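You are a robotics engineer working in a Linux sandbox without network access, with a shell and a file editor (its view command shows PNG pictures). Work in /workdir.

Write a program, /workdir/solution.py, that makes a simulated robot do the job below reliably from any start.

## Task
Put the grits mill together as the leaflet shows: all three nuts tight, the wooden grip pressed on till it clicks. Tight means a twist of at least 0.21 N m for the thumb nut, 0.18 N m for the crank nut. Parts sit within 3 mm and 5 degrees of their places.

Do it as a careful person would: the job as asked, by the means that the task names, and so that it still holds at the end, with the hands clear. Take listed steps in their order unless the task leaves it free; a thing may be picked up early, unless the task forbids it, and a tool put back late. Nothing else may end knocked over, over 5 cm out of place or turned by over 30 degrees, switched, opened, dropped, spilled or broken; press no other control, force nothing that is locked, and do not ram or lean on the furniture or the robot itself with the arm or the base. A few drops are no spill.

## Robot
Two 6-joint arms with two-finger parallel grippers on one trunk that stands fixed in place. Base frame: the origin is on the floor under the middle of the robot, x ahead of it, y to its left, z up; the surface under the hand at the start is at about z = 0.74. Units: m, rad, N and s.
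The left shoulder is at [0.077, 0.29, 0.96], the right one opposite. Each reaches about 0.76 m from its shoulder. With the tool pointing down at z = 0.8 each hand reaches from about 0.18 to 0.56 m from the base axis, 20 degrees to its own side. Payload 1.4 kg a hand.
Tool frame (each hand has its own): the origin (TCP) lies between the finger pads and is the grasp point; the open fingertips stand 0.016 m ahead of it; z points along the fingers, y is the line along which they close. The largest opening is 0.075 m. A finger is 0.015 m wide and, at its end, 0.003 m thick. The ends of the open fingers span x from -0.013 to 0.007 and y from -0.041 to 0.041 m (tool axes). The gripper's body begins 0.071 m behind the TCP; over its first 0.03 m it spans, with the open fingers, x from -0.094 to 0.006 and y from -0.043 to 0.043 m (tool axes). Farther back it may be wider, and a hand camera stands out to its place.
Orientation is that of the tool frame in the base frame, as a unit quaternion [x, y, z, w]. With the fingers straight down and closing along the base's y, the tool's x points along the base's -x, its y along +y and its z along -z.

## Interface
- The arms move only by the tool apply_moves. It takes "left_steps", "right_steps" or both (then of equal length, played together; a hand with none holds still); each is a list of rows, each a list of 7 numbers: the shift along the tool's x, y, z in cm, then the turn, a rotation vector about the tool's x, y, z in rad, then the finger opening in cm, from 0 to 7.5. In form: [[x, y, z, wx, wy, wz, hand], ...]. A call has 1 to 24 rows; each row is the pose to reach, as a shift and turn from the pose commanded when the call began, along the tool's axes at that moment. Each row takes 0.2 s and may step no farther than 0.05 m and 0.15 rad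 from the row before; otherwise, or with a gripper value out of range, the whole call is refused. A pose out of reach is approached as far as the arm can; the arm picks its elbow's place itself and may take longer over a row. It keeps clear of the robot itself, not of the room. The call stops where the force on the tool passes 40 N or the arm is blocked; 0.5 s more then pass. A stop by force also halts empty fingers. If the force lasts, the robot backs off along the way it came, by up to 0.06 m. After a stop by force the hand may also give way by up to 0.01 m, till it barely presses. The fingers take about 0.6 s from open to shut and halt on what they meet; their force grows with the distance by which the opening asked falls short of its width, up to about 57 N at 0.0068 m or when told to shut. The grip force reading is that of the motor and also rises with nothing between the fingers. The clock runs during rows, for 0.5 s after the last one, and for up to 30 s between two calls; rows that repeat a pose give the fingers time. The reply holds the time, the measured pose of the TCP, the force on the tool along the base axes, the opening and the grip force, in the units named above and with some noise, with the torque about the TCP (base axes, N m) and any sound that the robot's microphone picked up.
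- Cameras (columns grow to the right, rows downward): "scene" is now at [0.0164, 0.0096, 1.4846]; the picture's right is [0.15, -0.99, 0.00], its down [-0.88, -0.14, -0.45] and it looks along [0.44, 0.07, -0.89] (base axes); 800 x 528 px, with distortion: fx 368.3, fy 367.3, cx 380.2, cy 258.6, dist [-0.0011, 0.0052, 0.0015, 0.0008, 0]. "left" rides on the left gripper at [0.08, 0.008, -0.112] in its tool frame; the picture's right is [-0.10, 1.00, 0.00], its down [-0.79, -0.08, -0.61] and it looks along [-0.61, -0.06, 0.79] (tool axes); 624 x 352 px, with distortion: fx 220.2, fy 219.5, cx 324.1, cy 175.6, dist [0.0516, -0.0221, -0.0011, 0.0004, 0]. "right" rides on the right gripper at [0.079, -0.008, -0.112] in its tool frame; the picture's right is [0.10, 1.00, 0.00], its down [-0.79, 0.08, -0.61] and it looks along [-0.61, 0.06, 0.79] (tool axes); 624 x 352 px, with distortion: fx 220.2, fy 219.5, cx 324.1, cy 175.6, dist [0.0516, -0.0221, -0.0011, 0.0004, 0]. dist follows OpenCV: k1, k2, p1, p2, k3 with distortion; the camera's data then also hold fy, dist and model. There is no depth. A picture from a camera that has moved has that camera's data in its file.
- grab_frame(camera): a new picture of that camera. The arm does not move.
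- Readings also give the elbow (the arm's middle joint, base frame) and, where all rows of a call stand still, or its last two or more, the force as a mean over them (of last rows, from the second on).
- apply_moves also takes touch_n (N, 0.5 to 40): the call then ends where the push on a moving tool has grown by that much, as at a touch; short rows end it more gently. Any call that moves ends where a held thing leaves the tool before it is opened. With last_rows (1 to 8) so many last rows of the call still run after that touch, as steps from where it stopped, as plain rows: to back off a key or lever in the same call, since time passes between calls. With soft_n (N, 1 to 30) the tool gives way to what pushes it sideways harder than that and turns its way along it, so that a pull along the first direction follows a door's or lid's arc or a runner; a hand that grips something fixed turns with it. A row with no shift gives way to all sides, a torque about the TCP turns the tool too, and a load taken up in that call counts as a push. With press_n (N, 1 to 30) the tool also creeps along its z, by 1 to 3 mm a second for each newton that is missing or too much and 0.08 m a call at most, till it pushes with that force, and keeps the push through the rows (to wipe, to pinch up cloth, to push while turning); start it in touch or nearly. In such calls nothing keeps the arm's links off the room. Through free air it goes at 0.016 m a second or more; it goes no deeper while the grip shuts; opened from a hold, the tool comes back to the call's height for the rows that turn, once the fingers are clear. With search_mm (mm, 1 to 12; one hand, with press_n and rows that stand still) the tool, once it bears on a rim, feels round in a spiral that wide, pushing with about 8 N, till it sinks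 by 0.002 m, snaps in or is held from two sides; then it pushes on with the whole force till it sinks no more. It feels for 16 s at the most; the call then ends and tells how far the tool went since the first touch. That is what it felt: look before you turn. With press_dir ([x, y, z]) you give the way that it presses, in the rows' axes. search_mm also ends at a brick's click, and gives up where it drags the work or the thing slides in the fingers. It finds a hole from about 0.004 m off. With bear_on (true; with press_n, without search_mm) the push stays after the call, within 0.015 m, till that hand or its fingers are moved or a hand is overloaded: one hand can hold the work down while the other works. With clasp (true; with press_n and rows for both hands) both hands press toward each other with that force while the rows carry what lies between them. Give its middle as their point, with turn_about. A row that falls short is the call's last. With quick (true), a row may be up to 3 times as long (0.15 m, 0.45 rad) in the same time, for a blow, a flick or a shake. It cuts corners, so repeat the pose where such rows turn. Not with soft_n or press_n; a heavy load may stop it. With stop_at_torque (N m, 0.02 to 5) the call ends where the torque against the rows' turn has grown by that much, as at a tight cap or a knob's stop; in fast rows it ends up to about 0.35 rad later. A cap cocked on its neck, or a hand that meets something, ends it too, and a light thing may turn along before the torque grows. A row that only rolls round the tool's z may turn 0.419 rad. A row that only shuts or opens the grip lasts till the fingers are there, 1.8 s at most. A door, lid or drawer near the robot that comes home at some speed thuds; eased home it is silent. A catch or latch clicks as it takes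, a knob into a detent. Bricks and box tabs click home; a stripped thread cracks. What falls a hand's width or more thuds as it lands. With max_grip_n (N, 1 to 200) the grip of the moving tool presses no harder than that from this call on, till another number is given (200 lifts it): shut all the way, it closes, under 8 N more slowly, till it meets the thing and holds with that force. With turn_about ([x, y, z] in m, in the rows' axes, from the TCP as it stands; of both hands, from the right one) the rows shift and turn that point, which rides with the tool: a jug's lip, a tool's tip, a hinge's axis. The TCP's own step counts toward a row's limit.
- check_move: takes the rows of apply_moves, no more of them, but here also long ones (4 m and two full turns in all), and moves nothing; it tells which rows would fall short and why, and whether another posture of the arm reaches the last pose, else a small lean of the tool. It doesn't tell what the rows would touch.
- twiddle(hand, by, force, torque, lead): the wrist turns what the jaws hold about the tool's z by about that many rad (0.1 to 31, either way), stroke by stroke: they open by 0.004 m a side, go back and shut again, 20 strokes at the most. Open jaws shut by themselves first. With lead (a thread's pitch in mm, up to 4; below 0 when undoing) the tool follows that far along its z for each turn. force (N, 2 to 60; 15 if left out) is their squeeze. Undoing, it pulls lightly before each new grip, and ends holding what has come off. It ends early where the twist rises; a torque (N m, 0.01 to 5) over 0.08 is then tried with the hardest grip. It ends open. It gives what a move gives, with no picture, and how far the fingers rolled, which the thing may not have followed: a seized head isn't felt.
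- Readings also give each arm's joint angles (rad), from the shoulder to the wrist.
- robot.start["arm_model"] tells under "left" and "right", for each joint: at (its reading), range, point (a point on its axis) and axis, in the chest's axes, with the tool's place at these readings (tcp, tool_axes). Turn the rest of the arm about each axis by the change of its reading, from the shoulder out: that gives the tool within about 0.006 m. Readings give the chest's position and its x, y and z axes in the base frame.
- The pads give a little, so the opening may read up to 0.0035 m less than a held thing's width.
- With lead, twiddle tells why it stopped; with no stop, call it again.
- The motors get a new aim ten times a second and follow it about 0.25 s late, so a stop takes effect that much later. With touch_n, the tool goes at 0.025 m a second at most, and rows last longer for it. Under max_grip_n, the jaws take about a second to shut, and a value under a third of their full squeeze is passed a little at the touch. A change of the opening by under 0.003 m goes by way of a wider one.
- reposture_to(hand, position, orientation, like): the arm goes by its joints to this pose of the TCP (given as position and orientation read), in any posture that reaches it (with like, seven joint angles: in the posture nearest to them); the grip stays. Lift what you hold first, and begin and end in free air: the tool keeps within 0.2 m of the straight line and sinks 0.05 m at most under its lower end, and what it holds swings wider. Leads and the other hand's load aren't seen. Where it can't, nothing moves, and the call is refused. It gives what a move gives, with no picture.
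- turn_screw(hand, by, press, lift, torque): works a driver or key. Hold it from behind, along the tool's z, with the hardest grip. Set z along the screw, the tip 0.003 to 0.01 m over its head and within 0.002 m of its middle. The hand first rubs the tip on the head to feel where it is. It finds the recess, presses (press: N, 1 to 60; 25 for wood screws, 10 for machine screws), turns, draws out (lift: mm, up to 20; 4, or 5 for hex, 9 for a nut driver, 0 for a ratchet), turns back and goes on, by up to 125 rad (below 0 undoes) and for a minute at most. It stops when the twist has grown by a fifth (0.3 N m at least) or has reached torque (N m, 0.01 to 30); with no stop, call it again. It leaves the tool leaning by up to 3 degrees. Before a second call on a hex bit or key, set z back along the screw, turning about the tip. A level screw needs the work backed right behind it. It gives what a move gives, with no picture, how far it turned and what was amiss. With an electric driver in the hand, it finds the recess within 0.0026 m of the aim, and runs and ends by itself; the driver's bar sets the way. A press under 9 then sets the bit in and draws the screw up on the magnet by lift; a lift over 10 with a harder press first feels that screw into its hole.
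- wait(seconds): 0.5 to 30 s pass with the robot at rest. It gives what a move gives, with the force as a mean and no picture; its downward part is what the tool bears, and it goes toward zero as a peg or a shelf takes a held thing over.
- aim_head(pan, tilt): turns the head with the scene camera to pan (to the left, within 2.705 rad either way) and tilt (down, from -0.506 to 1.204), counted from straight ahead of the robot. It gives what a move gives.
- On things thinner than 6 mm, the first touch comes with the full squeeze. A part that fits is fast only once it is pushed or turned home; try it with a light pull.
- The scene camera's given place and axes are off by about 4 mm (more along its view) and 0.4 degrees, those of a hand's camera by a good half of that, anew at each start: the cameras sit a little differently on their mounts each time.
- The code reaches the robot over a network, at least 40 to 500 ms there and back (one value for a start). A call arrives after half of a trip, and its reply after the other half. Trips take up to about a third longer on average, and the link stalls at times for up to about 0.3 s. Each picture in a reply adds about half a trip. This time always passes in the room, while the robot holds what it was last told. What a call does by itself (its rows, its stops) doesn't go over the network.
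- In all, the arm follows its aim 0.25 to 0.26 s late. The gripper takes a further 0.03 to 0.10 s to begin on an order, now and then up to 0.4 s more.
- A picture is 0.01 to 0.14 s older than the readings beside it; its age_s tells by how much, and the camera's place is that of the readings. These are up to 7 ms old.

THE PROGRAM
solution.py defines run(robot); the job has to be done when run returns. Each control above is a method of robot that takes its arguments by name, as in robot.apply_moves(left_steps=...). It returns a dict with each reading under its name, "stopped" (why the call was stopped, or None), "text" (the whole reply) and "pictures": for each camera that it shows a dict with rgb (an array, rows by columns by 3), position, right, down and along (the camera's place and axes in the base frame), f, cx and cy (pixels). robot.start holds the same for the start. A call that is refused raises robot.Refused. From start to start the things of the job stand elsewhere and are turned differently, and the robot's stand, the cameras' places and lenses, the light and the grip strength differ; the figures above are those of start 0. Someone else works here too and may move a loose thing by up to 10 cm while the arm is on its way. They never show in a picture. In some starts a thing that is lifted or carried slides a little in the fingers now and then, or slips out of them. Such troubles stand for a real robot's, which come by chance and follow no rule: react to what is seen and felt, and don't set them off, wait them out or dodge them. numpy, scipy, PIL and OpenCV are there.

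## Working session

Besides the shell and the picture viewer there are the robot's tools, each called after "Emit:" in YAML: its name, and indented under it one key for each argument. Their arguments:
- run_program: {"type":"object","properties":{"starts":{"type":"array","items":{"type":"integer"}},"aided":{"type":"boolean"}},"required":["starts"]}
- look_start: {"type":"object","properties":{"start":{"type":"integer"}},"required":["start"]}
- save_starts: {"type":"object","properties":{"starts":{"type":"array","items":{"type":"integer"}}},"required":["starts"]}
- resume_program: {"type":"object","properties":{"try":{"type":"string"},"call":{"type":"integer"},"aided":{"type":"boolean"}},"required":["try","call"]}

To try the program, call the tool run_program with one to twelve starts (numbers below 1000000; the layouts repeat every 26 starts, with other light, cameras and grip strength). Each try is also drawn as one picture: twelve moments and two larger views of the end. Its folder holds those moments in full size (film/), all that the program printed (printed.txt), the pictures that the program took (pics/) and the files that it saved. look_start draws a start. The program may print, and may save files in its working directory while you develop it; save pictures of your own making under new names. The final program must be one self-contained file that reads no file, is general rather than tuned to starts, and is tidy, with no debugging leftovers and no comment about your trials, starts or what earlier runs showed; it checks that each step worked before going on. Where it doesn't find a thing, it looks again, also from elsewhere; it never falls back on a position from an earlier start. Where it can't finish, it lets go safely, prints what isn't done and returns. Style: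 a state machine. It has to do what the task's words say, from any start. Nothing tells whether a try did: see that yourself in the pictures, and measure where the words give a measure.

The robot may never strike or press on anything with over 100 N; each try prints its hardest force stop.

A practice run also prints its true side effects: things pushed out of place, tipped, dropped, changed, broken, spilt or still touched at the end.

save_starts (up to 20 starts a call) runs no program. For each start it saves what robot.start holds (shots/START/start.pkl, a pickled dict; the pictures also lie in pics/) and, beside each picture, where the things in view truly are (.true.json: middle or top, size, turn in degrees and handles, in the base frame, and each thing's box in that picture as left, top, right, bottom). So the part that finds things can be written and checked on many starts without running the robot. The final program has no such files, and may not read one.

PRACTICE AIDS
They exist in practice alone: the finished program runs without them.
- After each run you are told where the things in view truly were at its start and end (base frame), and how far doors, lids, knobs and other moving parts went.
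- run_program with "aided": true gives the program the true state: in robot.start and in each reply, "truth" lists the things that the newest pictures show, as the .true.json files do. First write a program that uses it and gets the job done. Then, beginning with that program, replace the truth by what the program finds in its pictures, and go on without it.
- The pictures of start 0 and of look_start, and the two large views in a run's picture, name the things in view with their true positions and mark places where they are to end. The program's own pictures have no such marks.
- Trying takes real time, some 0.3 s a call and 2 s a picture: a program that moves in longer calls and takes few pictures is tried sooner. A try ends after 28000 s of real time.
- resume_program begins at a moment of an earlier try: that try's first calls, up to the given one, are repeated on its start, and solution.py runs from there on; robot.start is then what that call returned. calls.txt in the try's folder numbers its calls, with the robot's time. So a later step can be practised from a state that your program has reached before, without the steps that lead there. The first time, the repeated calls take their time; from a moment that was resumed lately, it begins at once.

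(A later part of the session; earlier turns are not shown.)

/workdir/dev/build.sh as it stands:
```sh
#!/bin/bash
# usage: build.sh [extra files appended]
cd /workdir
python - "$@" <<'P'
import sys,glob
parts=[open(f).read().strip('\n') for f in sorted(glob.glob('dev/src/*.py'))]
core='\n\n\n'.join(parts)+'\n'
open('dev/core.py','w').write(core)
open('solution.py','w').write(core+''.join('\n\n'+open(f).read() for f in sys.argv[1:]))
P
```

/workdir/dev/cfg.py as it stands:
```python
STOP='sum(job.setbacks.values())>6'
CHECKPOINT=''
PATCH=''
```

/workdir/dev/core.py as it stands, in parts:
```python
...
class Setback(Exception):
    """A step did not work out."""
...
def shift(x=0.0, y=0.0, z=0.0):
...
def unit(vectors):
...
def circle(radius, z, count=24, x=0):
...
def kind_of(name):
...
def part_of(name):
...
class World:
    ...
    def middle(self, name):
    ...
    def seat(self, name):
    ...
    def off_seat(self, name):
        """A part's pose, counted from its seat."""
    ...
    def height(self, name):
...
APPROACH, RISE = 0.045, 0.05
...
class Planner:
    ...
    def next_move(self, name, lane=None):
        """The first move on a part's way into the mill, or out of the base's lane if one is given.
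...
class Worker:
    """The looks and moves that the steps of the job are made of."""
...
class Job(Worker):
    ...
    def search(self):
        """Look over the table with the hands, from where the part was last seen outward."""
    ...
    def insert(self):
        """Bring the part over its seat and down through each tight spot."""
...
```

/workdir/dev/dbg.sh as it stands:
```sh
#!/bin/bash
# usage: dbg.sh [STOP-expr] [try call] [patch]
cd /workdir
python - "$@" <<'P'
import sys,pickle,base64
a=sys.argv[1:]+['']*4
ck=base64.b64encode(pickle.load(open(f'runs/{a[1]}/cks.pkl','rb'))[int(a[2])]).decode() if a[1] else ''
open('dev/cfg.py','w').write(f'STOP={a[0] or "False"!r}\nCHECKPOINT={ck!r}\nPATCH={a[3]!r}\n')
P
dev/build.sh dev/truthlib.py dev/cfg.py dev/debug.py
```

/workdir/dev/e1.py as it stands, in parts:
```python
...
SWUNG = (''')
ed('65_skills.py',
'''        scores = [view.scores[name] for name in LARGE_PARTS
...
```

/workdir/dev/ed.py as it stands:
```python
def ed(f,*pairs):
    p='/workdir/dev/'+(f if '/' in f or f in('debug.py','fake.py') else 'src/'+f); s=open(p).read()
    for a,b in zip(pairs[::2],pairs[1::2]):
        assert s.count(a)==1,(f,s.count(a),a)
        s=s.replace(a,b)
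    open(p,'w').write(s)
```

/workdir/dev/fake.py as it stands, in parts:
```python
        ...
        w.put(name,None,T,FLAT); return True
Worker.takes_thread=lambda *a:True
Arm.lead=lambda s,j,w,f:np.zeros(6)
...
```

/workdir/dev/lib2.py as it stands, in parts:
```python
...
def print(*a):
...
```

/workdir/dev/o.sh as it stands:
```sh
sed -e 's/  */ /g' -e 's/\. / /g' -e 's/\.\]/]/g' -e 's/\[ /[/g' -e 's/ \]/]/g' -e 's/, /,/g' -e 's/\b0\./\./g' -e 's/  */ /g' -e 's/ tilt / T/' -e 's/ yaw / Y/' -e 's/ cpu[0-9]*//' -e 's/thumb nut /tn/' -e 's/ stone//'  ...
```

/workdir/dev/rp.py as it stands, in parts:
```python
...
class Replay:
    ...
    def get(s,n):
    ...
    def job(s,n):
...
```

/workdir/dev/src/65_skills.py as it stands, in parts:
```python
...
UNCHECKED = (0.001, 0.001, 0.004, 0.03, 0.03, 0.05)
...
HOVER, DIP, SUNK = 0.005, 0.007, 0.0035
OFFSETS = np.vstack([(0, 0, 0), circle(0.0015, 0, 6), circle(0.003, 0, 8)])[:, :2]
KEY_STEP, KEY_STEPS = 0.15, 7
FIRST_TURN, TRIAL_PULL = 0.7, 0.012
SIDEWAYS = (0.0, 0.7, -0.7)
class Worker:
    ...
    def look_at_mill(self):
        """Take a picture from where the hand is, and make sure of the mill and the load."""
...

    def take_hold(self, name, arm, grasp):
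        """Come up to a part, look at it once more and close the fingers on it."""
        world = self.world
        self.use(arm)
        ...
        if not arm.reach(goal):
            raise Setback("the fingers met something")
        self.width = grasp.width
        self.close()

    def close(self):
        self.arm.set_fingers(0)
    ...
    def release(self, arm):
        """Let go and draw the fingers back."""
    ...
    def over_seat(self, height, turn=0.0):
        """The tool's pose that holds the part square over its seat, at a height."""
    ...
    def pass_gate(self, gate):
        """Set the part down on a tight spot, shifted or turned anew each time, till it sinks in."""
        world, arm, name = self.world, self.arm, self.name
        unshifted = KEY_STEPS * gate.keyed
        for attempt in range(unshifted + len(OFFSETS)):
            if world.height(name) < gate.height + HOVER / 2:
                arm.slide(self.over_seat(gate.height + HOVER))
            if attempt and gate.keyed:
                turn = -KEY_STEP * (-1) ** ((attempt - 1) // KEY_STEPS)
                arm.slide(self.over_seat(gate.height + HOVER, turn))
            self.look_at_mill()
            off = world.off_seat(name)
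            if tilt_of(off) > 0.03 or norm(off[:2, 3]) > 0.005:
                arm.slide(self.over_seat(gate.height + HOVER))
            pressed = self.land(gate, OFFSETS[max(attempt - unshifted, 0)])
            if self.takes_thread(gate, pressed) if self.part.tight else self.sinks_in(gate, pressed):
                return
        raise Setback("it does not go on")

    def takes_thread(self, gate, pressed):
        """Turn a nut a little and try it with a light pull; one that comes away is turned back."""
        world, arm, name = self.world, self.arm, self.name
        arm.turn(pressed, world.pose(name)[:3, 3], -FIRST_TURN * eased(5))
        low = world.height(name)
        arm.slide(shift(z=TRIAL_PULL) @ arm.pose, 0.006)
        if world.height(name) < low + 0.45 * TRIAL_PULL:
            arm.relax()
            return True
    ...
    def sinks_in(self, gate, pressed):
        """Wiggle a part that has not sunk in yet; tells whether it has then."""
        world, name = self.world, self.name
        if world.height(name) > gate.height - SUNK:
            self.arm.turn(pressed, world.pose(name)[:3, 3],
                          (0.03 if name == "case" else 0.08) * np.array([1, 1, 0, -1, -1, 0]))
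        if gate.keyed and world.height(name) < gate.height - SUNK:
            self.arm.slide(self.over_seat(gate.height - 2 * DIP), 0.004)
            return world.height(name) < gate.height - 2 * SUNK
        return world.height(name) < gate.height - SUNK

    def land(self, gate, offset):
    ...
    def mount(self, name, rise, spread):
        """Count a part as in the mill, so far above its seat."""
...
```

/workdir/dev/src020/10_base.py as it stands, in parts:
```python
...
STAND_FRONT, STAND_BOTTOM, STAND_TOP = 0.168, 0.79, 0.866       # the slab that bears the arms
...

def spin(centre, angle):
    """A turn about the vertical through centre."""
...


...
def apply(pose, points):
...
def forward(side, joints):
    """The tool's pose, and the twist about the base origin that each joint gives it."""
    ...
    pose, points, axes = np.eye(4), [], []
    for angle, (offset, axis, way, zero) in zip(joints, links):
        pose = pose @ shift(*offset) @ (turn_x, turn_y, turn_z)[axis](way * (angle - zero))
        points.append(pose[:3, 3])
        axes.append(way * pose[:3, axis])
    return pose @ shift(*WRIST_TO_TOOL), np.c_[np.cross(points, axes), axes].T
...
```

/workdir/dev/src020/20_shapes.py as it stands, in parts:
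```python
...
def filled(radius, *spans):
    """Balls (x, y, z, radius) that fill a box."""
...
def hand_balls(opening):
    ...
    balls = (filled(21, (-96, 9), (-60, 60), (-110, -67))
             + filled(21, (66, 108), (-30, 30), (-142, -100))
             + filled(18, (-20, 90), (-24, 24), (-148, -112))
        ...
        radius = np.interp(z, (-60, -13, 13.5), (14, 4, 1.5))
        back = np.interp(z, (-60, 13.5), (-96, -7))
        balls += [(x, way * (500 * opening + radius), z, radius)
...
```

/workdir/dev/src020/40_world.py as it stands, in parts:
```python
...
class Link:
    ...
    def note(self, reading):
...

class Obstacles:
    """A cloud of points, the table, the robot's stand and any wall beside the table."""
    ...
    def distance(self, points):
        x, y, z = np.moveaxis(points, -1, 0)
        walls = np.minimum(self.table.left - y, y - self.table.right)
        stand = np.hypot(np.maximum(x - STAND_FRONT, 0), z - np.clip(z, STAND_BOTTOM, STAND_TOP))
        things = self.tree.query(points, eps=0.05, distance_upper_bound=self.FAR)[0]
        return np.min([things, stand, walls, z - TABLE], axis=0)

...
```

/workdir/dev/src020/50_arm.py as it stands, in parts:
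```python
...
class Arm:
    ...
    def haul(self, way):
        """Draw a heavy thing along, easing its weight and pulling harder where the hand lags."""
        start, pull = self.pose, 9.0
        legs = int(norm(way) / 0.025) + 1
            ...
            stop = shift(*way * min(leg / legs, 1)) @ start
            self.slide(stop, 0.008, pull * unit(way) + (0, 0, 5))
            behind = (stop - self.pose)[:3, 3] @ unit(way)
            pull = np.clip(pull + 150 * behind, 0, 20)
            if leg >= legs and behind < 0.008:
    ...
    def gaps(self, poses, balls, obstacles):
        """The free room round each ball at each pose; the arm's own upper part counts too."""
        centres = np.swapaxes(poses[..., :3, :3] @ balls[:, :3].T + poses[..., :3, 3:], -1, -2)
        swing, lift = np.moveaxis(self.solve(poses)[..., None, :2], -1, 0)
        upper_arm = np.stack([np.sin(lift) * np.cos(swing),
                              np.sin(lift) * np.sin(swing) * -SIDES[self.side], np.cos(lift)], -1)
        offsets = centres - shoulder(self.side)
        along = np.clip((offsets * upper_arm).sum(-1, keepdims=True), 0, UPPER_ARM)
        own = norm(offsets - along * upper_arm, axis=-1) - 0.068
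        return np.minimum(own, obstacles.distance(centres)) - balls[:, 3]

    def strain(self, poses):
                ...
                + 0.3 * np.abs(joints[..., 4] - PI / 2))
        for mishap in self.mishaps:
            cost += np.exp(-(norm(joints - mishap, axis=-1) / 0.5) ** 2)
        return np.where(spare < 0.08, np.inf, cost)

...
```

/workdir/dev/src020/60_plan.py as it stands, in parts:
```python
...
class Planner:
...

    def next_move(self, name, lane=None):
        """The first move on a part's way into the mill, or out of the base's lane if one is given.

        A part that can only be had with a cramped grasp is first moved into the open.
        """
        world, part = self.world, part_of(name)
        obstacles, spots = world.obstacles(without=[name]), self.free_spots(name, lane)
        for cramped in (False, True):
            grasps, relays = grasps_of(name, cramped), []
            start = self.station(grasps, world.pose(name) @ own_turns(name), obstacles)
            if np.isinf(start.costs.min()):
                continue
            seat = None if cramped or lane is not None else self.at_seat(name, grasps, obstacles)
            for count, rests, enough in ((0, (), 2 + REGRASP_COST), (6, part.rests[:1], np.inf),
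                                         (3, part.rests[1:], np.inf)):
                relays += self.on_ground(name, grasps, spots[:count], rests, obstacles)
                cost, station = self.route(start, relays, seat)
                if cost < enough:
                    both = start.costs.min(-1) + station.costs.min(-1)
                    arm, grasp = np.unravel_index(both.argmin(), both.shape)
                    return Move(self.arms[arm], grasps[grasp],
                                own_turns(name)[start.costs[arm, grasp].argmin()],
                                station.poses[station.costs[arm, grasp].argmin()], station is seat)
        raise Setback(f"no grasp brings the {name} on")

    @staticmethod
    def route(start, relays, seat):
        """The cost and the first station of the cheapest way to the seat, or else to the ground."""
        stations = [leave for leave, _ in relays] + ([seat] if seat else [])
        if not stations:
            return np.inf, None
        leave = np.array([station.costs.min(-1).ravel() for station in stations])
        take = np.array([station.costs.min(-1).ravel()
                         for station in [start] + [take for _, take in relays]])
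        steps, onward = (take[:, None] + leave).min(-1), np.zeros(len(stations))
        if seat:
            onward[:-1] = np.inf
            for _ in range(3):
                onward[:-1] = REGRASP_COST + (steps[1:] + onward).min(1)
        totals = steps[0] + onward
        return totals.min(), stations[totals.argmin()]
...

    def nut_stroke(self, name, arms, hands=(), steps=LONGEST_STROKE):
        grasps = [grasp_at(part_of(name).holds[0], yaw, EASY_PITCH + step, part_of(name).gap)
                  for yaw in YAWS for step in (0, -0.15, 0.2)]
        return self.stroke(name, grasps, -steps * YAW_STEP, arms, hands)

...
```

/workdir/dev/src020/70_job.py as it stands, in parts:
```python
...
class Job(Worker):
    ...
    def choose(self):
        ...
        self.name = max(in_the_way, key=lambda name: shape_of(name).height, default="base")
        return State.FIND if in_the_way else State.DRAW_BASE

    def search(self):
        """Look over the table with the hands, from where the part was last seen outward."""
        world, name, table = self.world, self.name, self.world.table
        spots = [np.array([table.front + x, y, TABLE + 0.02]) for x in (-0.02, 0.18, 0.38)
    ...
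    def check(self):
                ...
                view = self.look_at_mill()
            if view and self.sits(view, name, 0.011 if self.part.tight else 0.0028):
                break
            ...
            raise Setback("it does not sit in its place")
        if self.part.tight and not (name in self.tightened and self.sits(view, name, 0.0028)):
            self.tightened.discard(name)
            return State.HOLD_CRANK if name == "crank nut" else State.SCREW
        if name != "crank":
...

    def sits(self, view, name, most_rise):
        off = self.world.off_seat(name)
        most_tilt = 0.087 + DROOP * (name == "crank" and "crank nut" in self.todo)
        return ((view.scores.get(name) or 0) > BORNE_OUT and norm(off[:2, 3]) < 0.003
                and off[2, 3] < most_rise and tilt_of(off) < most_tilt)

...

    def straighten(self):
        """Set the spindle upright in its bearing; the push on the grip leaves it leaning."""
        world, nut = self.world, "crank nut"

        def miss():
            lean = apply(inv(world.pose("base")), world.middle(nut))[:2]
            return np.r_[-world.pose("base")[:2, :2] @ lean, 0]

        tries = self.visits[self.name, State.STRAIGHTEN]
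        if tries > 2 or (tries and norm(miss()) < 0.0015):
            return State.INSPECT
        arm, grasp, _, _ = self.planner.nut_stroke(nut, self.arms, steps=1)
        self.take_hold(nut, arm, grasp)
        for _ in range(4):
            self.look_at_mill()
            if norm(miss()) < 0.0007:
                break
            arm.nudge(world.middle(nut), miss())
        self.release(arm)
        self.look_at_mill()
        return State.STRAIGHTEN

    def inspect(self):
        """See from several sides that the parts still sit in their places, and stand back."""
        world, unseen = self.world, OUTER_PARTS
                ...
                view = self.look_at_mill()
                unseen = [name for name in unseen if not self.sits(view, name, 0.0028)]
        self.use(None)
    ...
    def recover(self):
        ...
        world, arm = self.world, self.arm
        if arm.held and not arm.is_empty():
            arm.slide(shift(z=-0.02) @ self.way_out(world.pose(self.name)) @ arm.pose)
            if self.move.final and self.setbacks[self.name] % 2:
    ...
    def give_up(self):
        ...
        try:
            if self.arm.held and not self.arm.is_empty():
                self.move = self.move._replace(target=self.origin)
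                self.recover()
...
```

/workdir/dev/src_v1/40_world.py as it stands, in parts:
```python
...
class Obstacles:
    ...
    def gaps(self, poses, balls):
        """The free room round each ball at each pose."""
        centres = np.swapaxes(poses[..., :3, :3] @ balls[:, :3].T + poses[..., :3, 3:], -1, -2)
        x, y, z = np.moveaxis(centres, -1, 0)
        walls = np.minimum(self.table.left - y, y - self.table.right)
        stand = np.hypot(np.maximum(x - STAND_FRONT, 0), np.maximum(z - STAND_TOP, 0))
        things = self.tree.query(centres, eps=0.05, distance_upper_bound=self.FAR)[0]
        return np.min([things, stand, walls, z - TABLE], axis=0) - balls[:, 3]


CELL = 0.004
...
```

View /workdir/v/a.png

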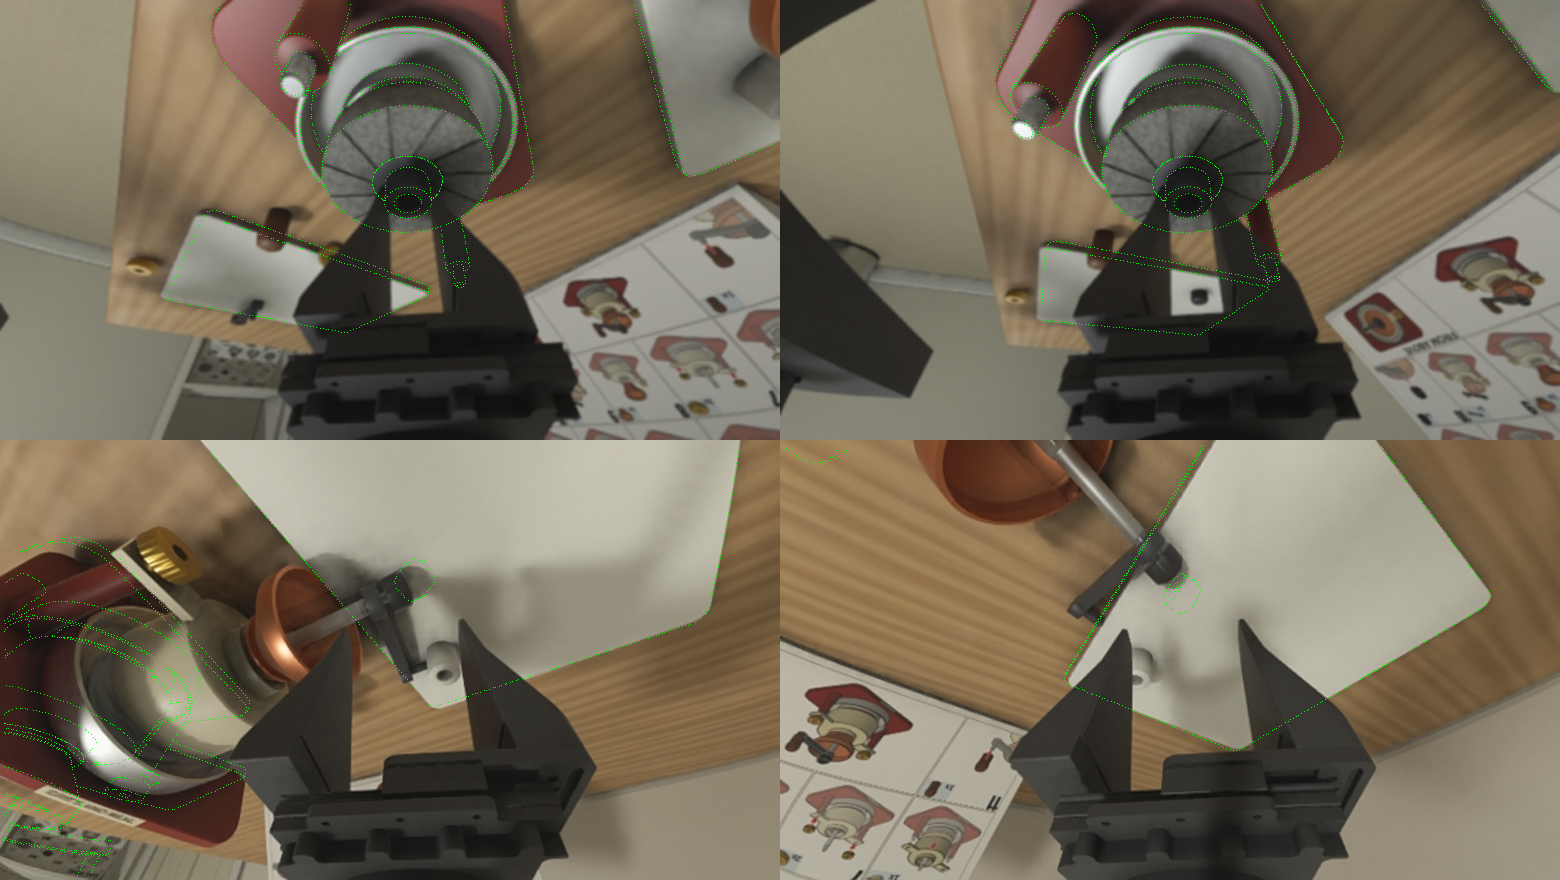

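```bash
cd /workdir/dev; cat > e2.py <<'P'
from ed import ed
ed('65_skills.py',
'''            if self.takes_thread(gate, pressed) if self.part.tight else self.sinks_in(gate, pressed):
                return
        raise Setback("it does not go on")
''','''            if passes(gate, pressed):
                return
        raise Setback("it does not go on")

    def stays_on_spindle(self, gate, pressed):
        """Rub the crank nut onto the spindle's tip and start it; a pull would lift the spindle."""
        world, arm, name = self.world, self.arm, self.name
        for _ in range(3):
            arm.play(arm.solve(np.array([shift(*step) @ pressed for step in RUB])))
            self.look_at_mill()
            miss = (world.seat(name) - world.pose(name))[:3, 3] * (1, 1, 0)
            if norm(miss) < 0.002 and self.is_fast():
                break
            pressed = shift(*miss) @ shift(z=-DIP) @ arm.pose
        arm.turn(pressed, world.pose(name)[:3, 3], -FIRST_TURN * eased(5))
        arm.relax()
        return world.height(name) > gate.height - 2 * SUNK or self.is_fast()
''',
'''        unshifted = KEY_STEPS * gate.keyed
''','''        unshifted = KEY_STEPS * gate.keyed
        passes = {"crank nut": self.stays_on_spindle,
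                  "thumb nut": self.takes_thread}.get(kind_of(name), self.sinks_in)
''',
'''KEY_STEP, KEY_STEPS''','''RUB = np.vstack([circle(0.003, 0, 8), (0.003, 0, 0), (0, 0, 0)])
KEY_STEP, KEY_STEPS''',
'''        world, name = self.world, self.name
        if world.height(name) > gate.height - SUNK:
            self.arm.turn(pressed, world.pose(name)[:3, 3],
                          (0.03 if name == "case" else 0.08) * np.array([1, 1, 0, -1, -1, 0]))
        if gate.keyed and world.height(name) < gate.height - SUNK:
            self.arm.slide(self.over_seat(gate.height - 2 * DIP), 0.004)
            return world.height(name) < gate.height - 2 * SUNK
        return world.height(name) < gate.height - SUNK
''','''        world, arm, name = self.world, self.arm, self.name
        stone = "stone" in name

        def depth():
            return gate.height - world.height(name)

        if depth() < SUNK:
            arm.turn(pressed, world.pose(name)[:3, 3], (0.03 if name == "case" else 0.08) * WIGGLE)
        if not gate.keyed or depth() < (SUNK / 2 if stone else SUNK):
            return depth() > SUNK
        pressed = self.over_seat(gate.height - 2 * DIP)
        arm.slide(pressed, 0.004)
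        if stone and depth() < 2 * SUNK:
            arm.turn(pressed, world.pose(name)[:3, 3], 0.14 * WIGGLE)
        return depth() > 2 * SUNK

    def is_fast(self):
        """Whether the part is a nut on its thread or the grip clicked on, and must not be lifted."""
        world, name, part = self.world, self.name, self.part
        if not (name in world.things and part.host in world.mill
                and (part.tight or (name == "grip" and self.link.clicked))):
            return False
        return (norm(world.off_seat(name)[:2, 3]) < 0.005
                and part.seat - 0.005 < world.height(name) < part.gates[0].height + 0.002)
''',
'''FIRST_TURN, TRIAL_PULL = ''','''WIGGLE = np.array([1, 1, 0, -1, -1, 0])
FIRST_TURN, TRIAL_PULL = ''')
ed('70_job.py',
'''            return State.FIND
        return State.TOPPLE if''','''            return State.FIND
        if self.is_fast():
            self.mount(name, max(world.off_seat(name)[2, 3], 0), UNCHECKED)
            return self.go_on(needs_screwing=self.part.tight)
        return State.TOPPLE if''',
'''0.011 if self.part.tight else 0.0028):''','''0.011 if self.part.tight else 0.004):''',
'''        if self.part.tight and not (name in self.tightened and self.sits(view, name, 0.0028)):
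            self.tightened.discard(name)
''','''        return self.go_on(self.part.tight and not (name in self.tightened and self.sits(view, name)))

    def go_on(self, needs_screwing):
        """What follows for a part that is in its place."""
        name = self.name
        if needs_screwing:
            self.tightened.discard(name)
''',
'''    def sits(self, view, name, most_rise):''','''    def sits(self, view, name, most_rise=0.003):''',
'''norm(off[:2, 3]) < 0.003
''','''norm(off[:2, 3]) < 0.004
''',
'''self.sits(view, name, 0.0028)]''','''self.sits(view, name)]''',
'''        if arm.held and not arm.is_empty():
            arm.slide(shift(z=-0.02)''','''        if arm.held and not arm.is_empty() and not self.is_fast():
            arm.slide(shift(z=-0.02)''',
'''            if self.arm.held and not self.arm.is_empty():
''','''            if self.arm.held and not self.arm.is_empty() and not self.is_fast():
''')
s=open('src/70_job.py').read()
a=s.index('    def straighten(self):'); b=s.index('    def inspect(self):')
s=s[:a]+'''    def straighten(self):
        """Push the spindle upright in its bearing with one finger; the grip left it leaning."""
        world, nut = self.world, "crank nut"

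        def miss():
            return (world.pose("base")[:3, 3] - world.middle(nut)) * (1, 1, 0)

        if self.visits[self.name, State.STRAIGHTEN] > 3 or norm(miss()) < 0.0015:
            return State.INSPECT
        arm, grasp, _, _ = self.planner.nut_stroke(nut, self.arms, steps=1, across=unit(miss()))
        self.close_in(nut, arm, grasp)
        start = arm.pose
        way = start[:3, 1] * np.sign(start[:3, 1] @ miss())
        for push in (grasp.opening - grasp.width) / 2 + np.arange(0, 0.013, 0.0015):
            arm.slide(shift(*way * push) @ start, 0.003)
            self.look_at_mill()
            if miss() @ way < 0:
                break
        arm.slide(shift(*way * 0.002) @ start, 0.004)
        self.release(arm)
        self.look_at_mill()
        return State.STRAIGHTEN

'''+s[b:]
open('src/70_job.py','w').write(s)
ed('65_skills.py',
'''    def take_hold(self, name, arm, grasp):
        """Come up to a part, look at it once more and close the fingers on it."""
''','''    def close_in(self, name, arm, grasp):
        """Come up to a part, look at it once more and set the open fingers round it."""
''',
'''            raise Setback("the fingers met something")
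        self.width''','''            raise Setback("the fingers met something")

    def take_hold(self, name, arm, grasp):
        self.close_in(name, arm, grasp)
        self.width''')
ed('60_plan.py',
'''    def nut_stroke(self, name, arms, hands=(), steps=LONGEST_STROKE):
        grasps = [grasp_at(part_of(name).holds[0], yaw, EASY_PITCH + step, part_of(name).gap)
                  for yaw in YAWS for step in (0, -0.15, 0.2)]
''','''    def nut_stroke(self, name, arms, hands=(), steps=LONGEST_STROKE, across=None):
        """A stroke on a nut in the mill, with the fingers closing along across if that is given."""
        grasps = [grasp_at(part_of(name).holds[0], yaw, EASY_PITCH + step, part_of(name).gap)
                  for yaw in YAWS for step in (0, -0.15, 0.2)]
        if across is not None:
            grasps = [grasp for grasp in grasps
                      if abs((self.world.pose(name) @ grasp.pose)[:3, 1] @ across) > 0.97]
''',
'''        for cramped in (False, True):
            grasps, relays = grasps_of(name, cramped), []
''','''        for most, cramped in product((4 * REGRASP_COST, np.inf), (False, True)):
            grasps, relays = grasps_of(name, cramped), []
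''',
'''            if np.isinf(start.costs.min()):
''','''            if start.costs.min() >= most:
''',
'''            for count, rests, enough in ((0, (), 2 + REGRASP_COST), (6, part.rests[:1], np.inf),
                                         (3, part.rests[1:], np.inf)):''',
'''            for count, rests, enough in ((0, (), 2 + REGRASP_COST), (6, part.rests[:1], most),
                                         (3, part.rests[1:], most)):''')
ed('50_arm.py',
'''        start, pull = self.pose, 9.0''','''        start, pull = self.pose, 10.0''',
'''(0, 0, 5))''','''(0, 0, 9))''',
'''150 * behind, 0, 20)''','''150 * behind, 0, 14.5)''',
'''        for mishap in self.mishaps:
            cost += np.exp(-(norm(joints - mishap, axis=-1) / 0.5) ** 2)
        return np.where(spare < 0.08, np.inf, cost)''',
'''        likeness = sum(np.exp(-(norm(joints - mishap, axis=-1) / 0.5) ** 2) for mishap in self.mishaps)
        return np.where(spare < 0.08, np.inf, cost + np.maximum(likeness, likeness ** 4))''')
P
python e2.py; ./build.sh; ./o.sh 020_start140 170 | grep -A24 '^#353' | grep -v '^#\|released'; cat t_p.py | head -40
```

```text
 plan left .6 False [40.6 -11.6 75]
 look 359 l th265 e[0 2 0] T16/16 Y1/36
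 ! 361 left hand out of reach,approached as far as the arm can: row 3 (row 3: the arm would meet the robot's body; short by .008 m and .0 rad)
>>> tn2: the left arm stopped: out of reach
 look 370 r bae68 rue38 spe44 e[0 2 0] T16/16 Y1/36
 rec 370 r tn2 True e[1 2 0] T18/16 Y1/36
 plan left .6 False [40.6 -11.6 75]
 look 376 l th269 e[1 2 0] T16/16 Y1/36
 ! 378 left hand out of reach,approached as far as the arm can: row 2 (row 2: the arm would meet the robot's body; short by .004 m and .0 rad)
>>> tn2: the left arm stopped: out of reach
 look 387 r bae61 e[1 2 0] T16/16 Y1/36
 rec 387 r tn2 True e[0 2 0] T15/16 Y1/36
 plan left .6 False [40.6 -11.6 75]
 look 393 l th269 e[0 2 0] T15/16 Y1/36
from rp import *
import re
D=[]
for side,A,B,text in pickle.load(open('/workdir/runs/021_start0/probe.pkl','rb')):
    m=re.search(r"row 2: the arm would meet the robot's body; short by ([0-9.]+) m and ([0-9.]+)",text)
    if m and 'row 1' not in text and float(m[2])<.01: D.append((side,shift(float(m[1]))@B))
def parts(side,T):
    B=hand_balls(.04); P=apply(T,B[:,:3]); x,y,z=P.T
    g=np.hypot(np.hypot(np.maximum(x-.16,0),z-np.clip(z,.797,.859)),np.maximum(abs(y)-.46,0))-B[:,3]
    q=inverse(side,T); u=np.array([np.sin(q[1])*np.cos(q[0]),np.sin(q[1])*np.sin(q[0])*-SIDES[side],np.cos(q[1])]); o=P-shoulder(side); own=norm(o-np.clip(o@u,0,.264)[:,None]*u,axis=1)-B[:,3]
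    return g,own,B,P,q
if __name__=='__main__':
    print(len(D)); G={}
    for side,T in D:
        g,own,B,P,q=parts(side,T); i=g.argmin(); b=B[i]
        k='cam' if b[0]>.06 else 'bar' if b[0]>.01 else 'finger' if b[2]>-.065 else 'body' if b[2]>-.1 else 'wrist'
        k+='' if k in('cam','bar') else '-back' if b[0]<-.06 else '-front' if b[0]>-.02 else '-mid'
        if own.min()<.085: G.setdefault('own',[]).append(f'{own.min()*1000:.0f}/{g[i]*1000:.0f}')
        else: G.setdefault(k,[]).append(round(g[i]*1000))
    for k in G: print(k,*sorted(G[k]))
```

```bash
cd /workdir/dev; sed -n '1,53p' src/10_base.py
```

```text
"""Put the grits mill together with two arms.

The cameras find every part by its colour and fit a model of its edges to the picture. One
filter holds the poses of the parts together with the errors of the arms and cameras. A planner
picks the hand and the grasp, and sets a part down in between where one grasp cannot do it.
The state machine at the end of the file works through the leaflet and checks each step.

Units are m, rad and N, except in the drawings of the parts, which are in mm.
"""
import copy
import enum
from collections import Counter, namedtuple
from dataclasses import dataclass
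from functools import cache, cached_property
from itertools import product

import cv2
import numpy as np
from numpy.linalg import inv, norm
from scipy.spatial import cKDTree
from scipy.spatial.transform import Rotation

PI = np.pi
TABLE = 0.74
STAND_FRONT, STAND_BOTTOM, STAND_TOP = 0.168, 0.79, 0.866       # the slab that bears the arms
SIDES = {"left": 1.0, "right": -1.0}


class Setback(Exception):
    """A step did not work out."""


# ---------------------------------------------------------------------------- rigid motions

def shift(x=0.0, y=0.0, z=0.0):
    return np.array([[1, 0, 0, x], [0, 1, 0, y], [0, 0, 1, z], [0, 0, 0, 1.0]])


def turn_x(angle):
    c, s = np.cos(angle), np.sin(angle)
    return np.array([[1, 0, 0, 0], [0, c, -s, 0], [0, s, c, 0], [0, 0, 0, 1]])


def turn_y(angle):
    c, s = np.cos(angle), np.sin(angle)
    return np.array([[c, 0, s, 0], [0, 1, 0, 0], [-s, 0, c, 0], [0, 0, 0, 1]])


def turn_z(angle):
    c, s = np.cos(angle), np.sin(angle)
    return np.array([[c, -s, 0, 0], [s, c, 0, 0], [0, 0, 1, 0], [0, 0, 0, 1]])
```

```bash
cd /workdir/dev; cat > e3.py <<'P'
from ed import ed
s=open('src/10_base.py').read()
a=s.index('def turn_x'); b=s.index('def spin')
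s=s[:a]+'''def turn_about(axis, angle):
    """The turn about the first, second or third axis, for one angle or for an array of them."""
    first, second = (axis + 1) % 3, (axis + 2) % 3
    pose = np.zeros((*np.shape(angle), 4, 4))
    pose[..., axis, axis] = pose[..., 3, 3] = 1
    pose[..., first, first] = pose[..., second, second] = np.cos(angle)
    pose[..., second, first], pose[..., first, second] = np.sin(angle), -np.sin(angle)
    return pose


turn_x, turn_y, turn_z = (partial(turn_about, axis) for axis in range(3))


'''+s[b:]
open('src/10_base.py','w').write(s)
ed('10_base.py','cache, cached_property','cache, cached_property, partial',
'in zip(joints, links)','in zip(np.moveaxis(joints, -1, 0), links)',
'(turn_x, turn_y, turn_z)[axis](way','turn_about(axis, way',
'points.append(pose[:3, 3])','points.append(pose[..., :3, 3])',
'way * pose[:3, axis]','way * pose[..., :3, axis]')
ed('40_world.py',
'''class Obstacles:''','''def stand_distance(points):
    x, z = points[..., 0], points[..., 2]
    return np.hypot(np.maximum(x - STAND_FRONT, 0), z - np.clip(z, STAND_BOTTOM, STAND_TOP))


class Obstacles:''',
'''        x, y, z = np.moveaxis(points, -1, 0)
        walls''','''        y, z = points[..., 1], points[..., 2]
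        walls''',
'''        stand = np.hypot(np.maximum(x - STAND_FRONT, 0), z - np.clip(z, STAND_BOTTOM, STAND_TOP))
''','',
'[things, stand, walls','[things, stand_distance(points), walls')
ed('50_arm.py',
'''        """The free room round each ball at each pose; the arm's own upper part counts too."""
        centres = np.swapaxes(poses[..., :3, :3] @ balls[:, :3].T + poses[..., :3, 3:], -1, -2)
        swing, lift = np.moveaxis(self.solve(poses)[..., None, :2], -1, 0)
''','''        """The free room round each ball at each pose.

        The robot keeps clear of its own upper arm and stand by the poses as it reads them.
        """
        joints = self.solve(poses)
        centres, as_read = (np.swapaxes(tool[..., :3, :3] @ balls[:, :3].T + tool[..., :3, 3:], -1, -2)
                            for tool in (poses, forward(self.side, joints)[0]))
        swing, lift = np.moveaxis(joints[..., None, :2], -1, 0)
''',
'offsets = centres - shoulder','offsets = as_read - shoulder',
'''        own = norm(offsets - along * upper_arm, axis=-1) - 0.068
''','''        own = np.minimum(norm(offsets - along * upper_arm, axis=-1) - 0.068,
                         stand_distance(as_read) - 0.005)
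''')
ed('20_shapes.py',
'''             + filled(21, (66''','''             + filled(6, (-96, -84), (-51, 51), (-81, -69))
             + filled(21, (66''',
'(-96, -7))','(-80, -7))')
P
python e3.py; python - <<'P'
import sys; sys.path.insert(0,'/workdir/dev')
from ed import ed
ed('65_skills.py','''        arm.turn(pressed, world.pose(name)[:3, 3], -FIRST_TURN * eased(5))
        arm.relax()
        return world.height(name) > gate.height - 2 * SUNK or self.is_fast()
''','''        if not self.is_fast():
            return False
        arm.turn(pressed, world.pose(name)[:3, 3], -FIRST_TURN * eased(5))
        return True
''','part.gates[0].height + 0.002)','part.gates[0].height + 0.003)')
P
./build.sh; cat > t_c.py <<'P'
from rp import *
import time
for run,n,name in (('020_start140',353,'thumb nut 2'),('020_start141',619,'crank nut')):
    r=Replay(run); j=r.job(n); j.link.note(r.get(max(i for i in range(n+1) if r.log[i][0]!='grab_frame'))); w=j.world; print(run,j.state,w.middle(name))
    for a in j.arms: a.mishaps=[]
    for k in range(5):
        t=time.time()
        try: m=j.planner.next_move(name)
        except Setback as e: print(e); break
        T=w.pose(name)@m.turn@m.grasp.pose; a=m.arm; B=hand_balls(m.grasp.opening); out=[]
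        for P in (T,T@shift(z=-.02),T@shift(z=-APPROACH)):
            q=a.solve(P); out.append([(stand_distance(apply(X,B[:,:3]))-B[:,3]).min()*1000+8 for X in (P,forward(a.side,q)[0])])
        print(a.side,round(m.grasp.dislike,2),round(m.grasp.opening,4),m.final,T[:3,2].round(2),T[:3,0].round(1),np.round(out).ravel(),round(time.time()-t,1))
        a.mishaps.append(a.solve(T))
P
OMP_NUM_THREADS=1 python t_c.py
```

```text
020_start140 State.PICK [ 0.234 -0.161  0.749]
left 0.72 0.0415 False [-0.6  -0.22 -0.77] [ 0.8  0.2 -0.6] [37. 18. 53. 35. 69. 53.] 15.2
left 0.72 0.0415 False [-0.6  -0.22 -0.77] [ 0.8  0.2 -0.6] [37. 18. 53. 35. 69. 53.] 13.8
right 1.29 0.0355 False [-0.26 -0.14 -0.96] [-0.9 -0.2  0.3] [26. 33. 46. 53. 70. 69.] 56.8
right 1.29 0.0355 False [-0.01 -0.47 -0.88] [-0.6 -0.7  0.4] [24. 28. 25. 29. 25. 29.] 59.5
right 1.29 0.0355 False [-0.21  0.28 -0.94] [-0.9  0.4  0.3] [25. 27. 45. 47. 65. 64.] 51.3
020_start141 State.PICK [ 0.167 -0.374  0.749]
right 1.97 0.033 False [-0.63 -0.02 -0.78] [-0.8  0.   0.6] [19. 17. 19. 17. 26. 20.] 77.9
right 1.97 0.033 False [-0.63 -0.02 -0.78] [-0.8  0.   0.6] [19. 17. 19. 17. 26. 20.] 71.5
right 1.97 0.033 False [-0.63 -0.02 -0.78] [-0.8  0.   0.6] [19. 17. 19. 17. 26. 20.] 77.7
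right 1.97 0.033 False [-0.63 -0.02 -0.78] [-0.8  0.   0.6] [19. 17. 19. 17. 26. 20.] 79.8
right 1.97 0.033 False [-0.63 -0.02 -0.78] [-0.8  0.   0.6] [19. 17. 19. 17. 26. 20.] 73.1
```

```bash
cd /workdir/dev; python - <<'P'
s=open('src/60_plan.py').read()
a=s.index('    def next_move('); b=s.index('    @staticmethod\n    def route')
s=s[:a]+'''    def next_move(self, name, lane=None):
        """The first move on a part's way into the mill, or out of the base's lane if given."""
        lowest, best = np.inf, None
        for cost, move, enough in self.moves(name, lane):
            if cost < lowest:
                lowest, best = cost, move
            if lowest < enough:
                break
        if best is None:
            raise Setback(f"no grasp brings the {name} on")
        return best

    def moves(self, name, lane):
        """Moves from an ever wider search, each with its cost and the cost that ends the search.

        A part that can only be had with a cramped grasp is first moved into the open.
        """
        world, part = self.world, part_of(name)
        obstacles, spots = world.obstacles(without=[name]), self.free_spots(name, lane)
        for cramped in (False, True):
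            grasps, relays = grasps_of(name, cramped), []
            start = self.station(grasps, world.pose(name) @ own_turns(name), obstacles)
            usable = np.isfinite(start.costs).any((0, 2))
            if not usable.any():
                continue
            if cramped:
                grasps = list(compress(grasps, usable))
                start = start._replace(costs=start.costs[:, usable])
            seat = None if cramped or lane is not None else self.at_seat(name, grasps, obstacles)
            for count, rests in ((0, ()), (6, part.rests[:1]), (3, part.rests[1:])):
                relays += self.on_ground(name, grasps, spots[:count], rests, obstacles)
                cost, station = self.route(start, relays, seat)
                if np.isfinite(cost):
                    both = start.costs.min(-1) + station.costs.min(-1)
                    arm, grasp = np.unravel_index(both.argmin(), both.shape)
                    move = Move(self.arms[arm], grasps[grasp],
                                own_turns(name)[start.costs[arm, grasp].argmin()],
                                station.poses[station.costs[arm, grasp].argmin()], station is seat)
                    yield cost, move, 4 * REGRASP_COST if count else 2 + REGRASP_COST

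'''+s[b:]
open('src/60_plan.py','w').write(s)
from ed import ed
ed('10_base.py','import product','import compress, product')
ed('fake.py','Worker.takes_thread=','Worker.stays_on_spindle=Worker.takes_thread=')
P
./build.sh; OMP_NUM_THREADS=1 python t_c.py | cut -c1-130; OMP_NUM_THREADS=1 timeout 550 python fake.py 16 6 4 12 | cut -c1-420
```

```text
020_start140 State.PICK [ 0.234 -0.161  0.749]
left 0.72 0.0415 False [-0.6  -0.22 -0.77] [ 0.8  0.2 -0.6] [37. 18. 53. 35. 69. 53.] 16.0
left 0.72 0.0415 False [-0.6  -0.22 -0.77] [ 0.8  0.2 -0.6] [37. 18. 53. 35. 69. 53.] 16.0
right 1.29 0.0355 False [-0.26 -0.14 -0.96] [-0.9 -0.2  0.3] [26. 33. 46. 53. 70. 69.] 48.9
right 1.29 0.0355 False [-0.01 -0.47 -0.88] [-0.6 -0.7  0.4] [24. 28. 25. 29. 25. 29.] 46.6
right 1.29 0.0355 False [-0.21  0.28 -0.94] [-0.9  0.4  0.3] [25. 27. 45. 47. 65. 64.] 42.7
020_start141 State.PICK [ 0.167 -0.374  0.749]
right 1.97 0.033 False [-0.63 -0.02 -0.78] [-0.8  0.   0.6] [19. 17. 19. 17. 26. 20.] 1.8
right 1.97 0.033 False [-0.63 -0.02 -0.78] [-0.8  0.   0.6] [19. 17. 19. 17. 26. 20.] 1.7
right 1.97 0.033 False [-0.63 -0.02 -0.78] [-0.8  0.   0.6] [19. 17. 19. 17. 26. 20.] 2.6
right 1.97 0.033 False [-0.63 -0.02 -0.78] [-0.8  0.   0.6] [19. 17. 19. 17. 26. 20.] 2.6
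right 1.97 0.033 False [-0.63 -0.02 -0.78] [-0.8  0.   0.6] [19. 17. 19. 17. 26. 20.] 2.6
16 903s 400c 97p cpu147 horR>(22s) DRAGr0:12cm[ 0.37 -0.07] panL beeL12 speL12 rueL60 caeR12 th1R12 ~l0/-2.4 th2R12 ~r horR crkR24 crtR164>(41s) crtL72(13s) ~r H0.8/-2.6 ~r0/-2.4 ~r H1.0/0.0 ~r0/-2.6 grpR OK
6 788s 348c 88p cpu55 panL beeL12 speL rueL12 caeR24(3s) th1R12 ~r th2L36 ~l0/-2.4 horL crkR12 crtR12 ~l H0.8/0.0 ~l0/-2.4 grpR140> grpR OK
4 857s 385c 96p cpu68 th1R>(11s) th2L12>(7s) DRAGl0:12cm[0.38 0.08] panL beeL24 speL rueL12 caeR24 th1L12 ~l th2L12 ~l horL12 crkR12 crtR12 ~l H0.8/0.0 ~l0/-2.6 grpR72 OK
12 822s 364c 90p cpu59 panL36 beeL24 speL12 rueR36 caeR36 th1R84>(13s) th1L12 ~r th2R12 ~r0/-2.6 horR36 crkR crtR ~r H0.8/-2.6 ~r0/-2.1 ~r H1.0/0.0 ~r0/-2.2 grpR12 OK
```

```bash
cd /workdir/dev; ./dbg.sh "sum(job.setbacks.values())>3" 020_start141 619 "job.setbacks.clear(); [a.mishaps.clear() for a in job.arms]"; sed -n '618,621p' ../runs/020_start141/calls.txt | cut -c1-120
```

```text
618 1393.0 s apply_moves
619 1393.2 s grab_frame
620 1413.4 s apply_moves
621 1413.6 s grab_frame
```

Emit:
resume_program:
  try: "020_start141"
  call: 619
  aided: true

```text
start 141: the program ran to its end; ended at 1897 s after 213 calls; force stops 0; side effects: none; picture: runs/022_start141/film.png
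truly, at the start (base frame, m): grits mill base middle [0.399, 0.052, 0.789], turned -85.0 degrees; meal pan middle [0.507, 0.36, 0.761], turned -68.0 degrees; bed stone middle [0.359, 0.47, 0.765], turned -9.0 degrees; mill spindle middle [0.449, 0.249, 0.821], turned -92.0 degrees; runner stone middle [0.224, 0.245, 0.769], turned -41.0 degrees; stone case middle [0.442, -0.305, 0.779], turned -85.0 degrees; hopper middle [0.23, -0.001, 0.767], turned 117.0 degrees; mill crank middle [0.374, -0.123, 0.763], turned -60.0 degrees; thumb nut middle [0.203, 0.131, 0.747], turned 108.0 degrees; thumb nut middle [0.521, -0.112, 0.747], turned 160.0 degrees; crank nut middle [0.168, -0.373, 0.748], turned -90.0 degrees; crank grip middle [0.228, -0.287, 0.77], turned -113.0 degrees; white board middle [0.381, 0.331, 0.76], turned -92.0 degrees; white board middle [0.345, -0.255, 0.745], turned -90.0 degrees; leaflet middle [0.684, 0.037, 0.873], turned -97.0 degrees
truly, at the end (base frame, m): grits mill base middle [0.398, 0.052, 0.789], turned -85.0 degrees; meal pan middle [0.399, 0.052, 0.765], turned -136.0 degrees; mill spindle middle [0.398, 0.052, 0.832], turned -146.0 degrees; runner stone middle [0.398, 0.052, 0.813], turned -86.0 degrees; stone case middle [0.398, 0.052, 0.809], turned -85.0 degrees; hopper middle [0.398, 0.052, 0.853], turned 153.0 degrees; mill crank middle [0.365, 0.026, 0.899], turned -141.0 degrees; thumb nut middle [0.405, -0.026, 0.835], turned 88.0 degrees; thumb nut middle [0.392, 0.13, 0.835], turned 158.0 degrees; crank nut middle [0.396, 0.051, 0.904], turned -49.0 degrees; crank grip middle [0.331, -0.002, 0.914], turned -177.0 degrees; white board middle [0.382, 0.331, 0.76], turned -92.0 degrees; white board middle [0.345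, -0.255, 0.745], turned -90.0 degrees
t1897 crank nut: the fingers do not have it | crank nut: the right arm stopped: stopped in row 18 (right hand): the  | The mill is together.
```

```bash
cd /workdir/dev; ./o.sh 022_start141 150 | grep -v '^ crank \|^ mill\|^ turn' | head -120
```

```text
#619 t1393 PICK crank nut
 plan right 1.97 False [32.2 -16.4 75]
 look 621 r crt85 e[-1 -1 1] T7/0 Y-0/-90
>>> crank nut: the fingers do not have it
#625 t1404 RECOVER crank nut
 released e[-2 -3 1] T7/0 Y-0/-91
#627 t1408 CHOOSE crank nut
#629 t1413 FIND crank nut
 look 632 r bae69 e[-2 -3 1] T7/0 Y-0/-91
 rec 632 r crank nut True e[-1 -0 1] T6/0 Y-0/-91
#632 t1419 PICK crank nut
 plan right 1.55 False [27.4 -9.2 74]
 look 634 r crt87 e[-1 -0 1] T6/0 Y-0/-91
 hold crank nut 24.7 60.0 [3.4 .8 1.4 -.6 7.1 -3.2] e[-0 -2 1] T6/1 Y-0/-90
#638 t1432 SET_DOWN crank nut
 ! 639 heard: thud
 ! 639 stopped in row 18 (right hand): the held thing left the tool; the commanded pose is now the measured one
>>> crank nut: the right arm stopped: stopped in row 18 (right hand): the held thing left the tool; the commanded pose is now the measured one
#639 t1448 RECOVER crank nut
 released e[-58 60 6] T36/0 Y63/-77
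#642 t1453 CHOOSE crank nut
 rec 644 s crank nut True e[0 -1 -0] T0/0 Y-0/-77
#644 t1458 FIND crank nut
 look 647 r bae79 e[0 -1 -0] T0/0 Y-0/-77
 rec 647 r crank nut True e[-1 -0 -0] T0/0 Y-0/-77
#647 t1466 PICK crank nut
 plan right .12 True [39.8 5.2 89.6]
 look 649 r bae70 crt89 e[-1 -0 -0] T0/0 Y-0/-77
 hold crank nut 24.8 59.9 [-1.5 -.7 -.5 -.9 -3.8 1.7] e[-1 -0 -0] T0/0 Y-0/-77
#653 t1480 INSERT crank nut
 look 656 r bae70 crt84 rue34 bee18 est[3.2 0 184.6] true[2 -.2 185] T1/0 Y79/-14
 lower .168 est[.4 .1 168.5] true[-.8 2.1 168] T1/1 Y79/-13
 look 659 r bae80 rue40 crt70 est[.7 2.5 167.9] true[-.8 2.1 168] T1/1 Y79/-13
 land .163 [0 0] est[1.5 -.3 160.9] true[-1.1 -.9 162] T1/1 Y79/-13
 look 664 r bae71 rue38 crt66 est[-1.9 1.5 162.2] true[-2.9 1.3 162] T0/1 Y79/-14
#665 t1505 LET_GO crank nut
 released est[-1.5 .9 160.3] true[-1.9 1.2 162] T1/1 Y41/-53
#668 t1510 CHECK crank nut
 look 669 r bae81 rue41 crt64 est[-.5 .5 161.2] true[-1.9 1.2 162] T0/1 Y41/-53
#669 t1510 HOLD_CRANK crank nut
 stroke left .0 -2.88
 crank_hold right 1.04 .0
 look 672 r crt70 est[-1.7 2.3 162] true[-1.9 1.2 162] T1/1 Y41/-53
 hold crank 7.1000000000000005 59.2 [-2.1 -2 1.7 4.2 1.1 -2.3] est[-30.6 31.9 141.4] true[-30.5 29.8 141] T9/8 Y-131/-130
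#675 t1527 SCREW crank nut
 stroke left .0 -2.88
 look 679 l bae80 crt75 rue35 bee16 est[-.4 .4 162.1] true[-1 .1 162] T0/0 Y41/-52
 hold crank nut 25.1 60.6 [.2 -.5 .3 1.5 -4 1.3] est[-.4 .4 162.1] true[-1.1 -.9 162] T0/0 Y41/-52
 ! 728 stopped in row 9 (left hand): the torque grew by the amount asked; the commanded pose is now the measured one
 ! 742 stopped in row 9 (left hand): the torque grew by the amount asked; the commanded pose is now the measured one
 released est[-.2 -.1 156.3] true[-.7 3.1 156] T0/2 Y41/-51
 released est[-.2 -.1 156.3] true[-.8 2.1 156] T0/1 Y41/-50
#754 t1719 CHECK crank nut
 look 755 l bae71 rue40 crt67 est[-1 2.2 156.6] true[-.8 2.1 156] T1/1 Y41/-50
#755 t1719 CHOOSE crank nut
#760 t1736 FIND grip
 look 763 r bae52 e[0 -1 0] T0/0 Y0/-113
 rec 763 r grip True e[-1 -0 0] T0/0 Y0/-113
#763 t1749 PICK grip
 plan right .6 True [33.2 -.4 89.3]
 look 765 r bae62 grp79 e[-1 -1 0] T0/0 Y0/-113
 hold grip 24.6 60.0 [.9 .1 .5 1.5 2.5 .1] e[-1 0 -1] T0/1 Y0/-113
#769 t1763 INSERT grip
 look 772 r bae78 grp75 est[-52 70.8 187] true[-52 70.8 186.5] T2/1 Y-65/-177
 lower .179 est[-54.9 77 168.2] true[-52.4 77.9 168.5] T9/9 Y-64/-177
 look 775 r bae75 grp73 spe37 est[-53 77.8 169.1] true[-52.4 77.9 168.5] T9/9 Y-64/-177
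 land .174 [0 0] est[-51.8 75.1 158.2] true[-52.8 72.9 158.5] T9/9 Y-63/-176
 passed False est[-51.6 75 157.6] true[-51.8 73.8 157.5] T11/11 Y-63/-177
 look 782 r bae71 grp76 spe31 est[-54.4 71.3 160.1] true[-54 71 160.5] T10/9 Y-64/-177
 land .174 [1.5 0] est[-57.8 71.9 157.1] true[-58.1 70.3 157.5] T9/9 Y-63/-176
 passed True est[-57.8 71.9 157.1] true[-58.1 70.3 157.5] T9/9 Y-63/-176
#786 t1798 PRESS grip
 push (0,0,-4) [-1.5 -1 7] [-6 2.4 8.1] est[-54.1 75.5 148.8] true[-53.8 74 151.5] T9/9 Y-62/-176
 ! 789 heard: snap
 push (0,0,-8) [.4 .2 12.3] [-6.8 1.5 5.4] est[-55 76.5 146] true[-53.8 74 149.5] T9/9 Y-62/-176
#789 t1805 LET_GO grip
 released est[-58 70.1 146.6] true[-50.9 72.7 152.5] T9/3 Y-63/-176
#792 t1810 CHECK grip
 look 793 r bae69 grp85 est[-50.9 72.6 148.8] true[-50.9 72.7 152.5] T4/3 Y-68/-176
#793 t1810 CHOOSE grip
#793 t1810 STRAIGHTEN spindle
 stroke left .0 -.26
 look 799 l bae76 spe57 rue32 bee25 est[-1.4 1.5 20.2] true[-.9 1.1 20.5] T2/2 Y-41/-146
 look 803 l bae76 spe63 rue27 bee26 est[-1.2 1.6 20.2] true[-.9 1.1 20.5] T2/2 Y-41/-146
 look 805 l bae75 spe61 rue28 bee20 est[-1.2 1.6 20.3] true[-.9 1.1 20.5] T2/2 Y-41/-146
 look 807 l bae77 spe63 rue33 bee28 est[-1.1 1.6 20.3] true[-.9 1.1 20.5] T2/2 Y-41/-146
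 look 809 l bae84 rue40 spe72 est[-.8 1.3 20.3] true[-.9 1.1 20.5] T1/1 Y-41/-146
 look 811 l bae84 rue39 spe72 est[-.4 1 20.3] true[-1 .1 20.5] T1/1 Y-41/-146
 look 813 l bae84 rue39 spe69 est[-.1 .8 20.3] true[0 0 20.5] T0/1 Y-41/-146
 look 815 l bae85 spe76 est[.1 .7 20.3] true[0 0 20.5] T0/1 Y-41/-146
 look 817 l bae83 rue43 spe72 est[.4 .4 20.3] true[-0 -0 20.5] T0/1 Y-41/-146
 released est[.4 .4 20.3] true[-0 -0 20.5] T0/1 Y-41/-146
 look 820 l bae82 spe69 est[-.3 .9 20.3] true[0 0 20.5] T1/1 Y-41/-146
#820 t1862 STRAIGHTEN spindle
#820 t1862 INSPECT spindle
 look 822 l bae78 spe67 est[-.3 .9 20.3] true[0 0 20.5] T0/1 Y-41/-146
 look 823 l bae78 spe67 est[-.2 .6 20.3] true[-0 -0 20.5] T0/1 Y-41/-146
 look 829 r bae70 rue41 spe59 est[-.1 .8 20.3] true[0 0 20.5] T0/1 Y-41/-146
 look 830 r bae70 rue42 spe64 est[.1 .7 20.3] true[0 0 20.5] T0/1 Y-41/-146
>>> The mill is together.
```

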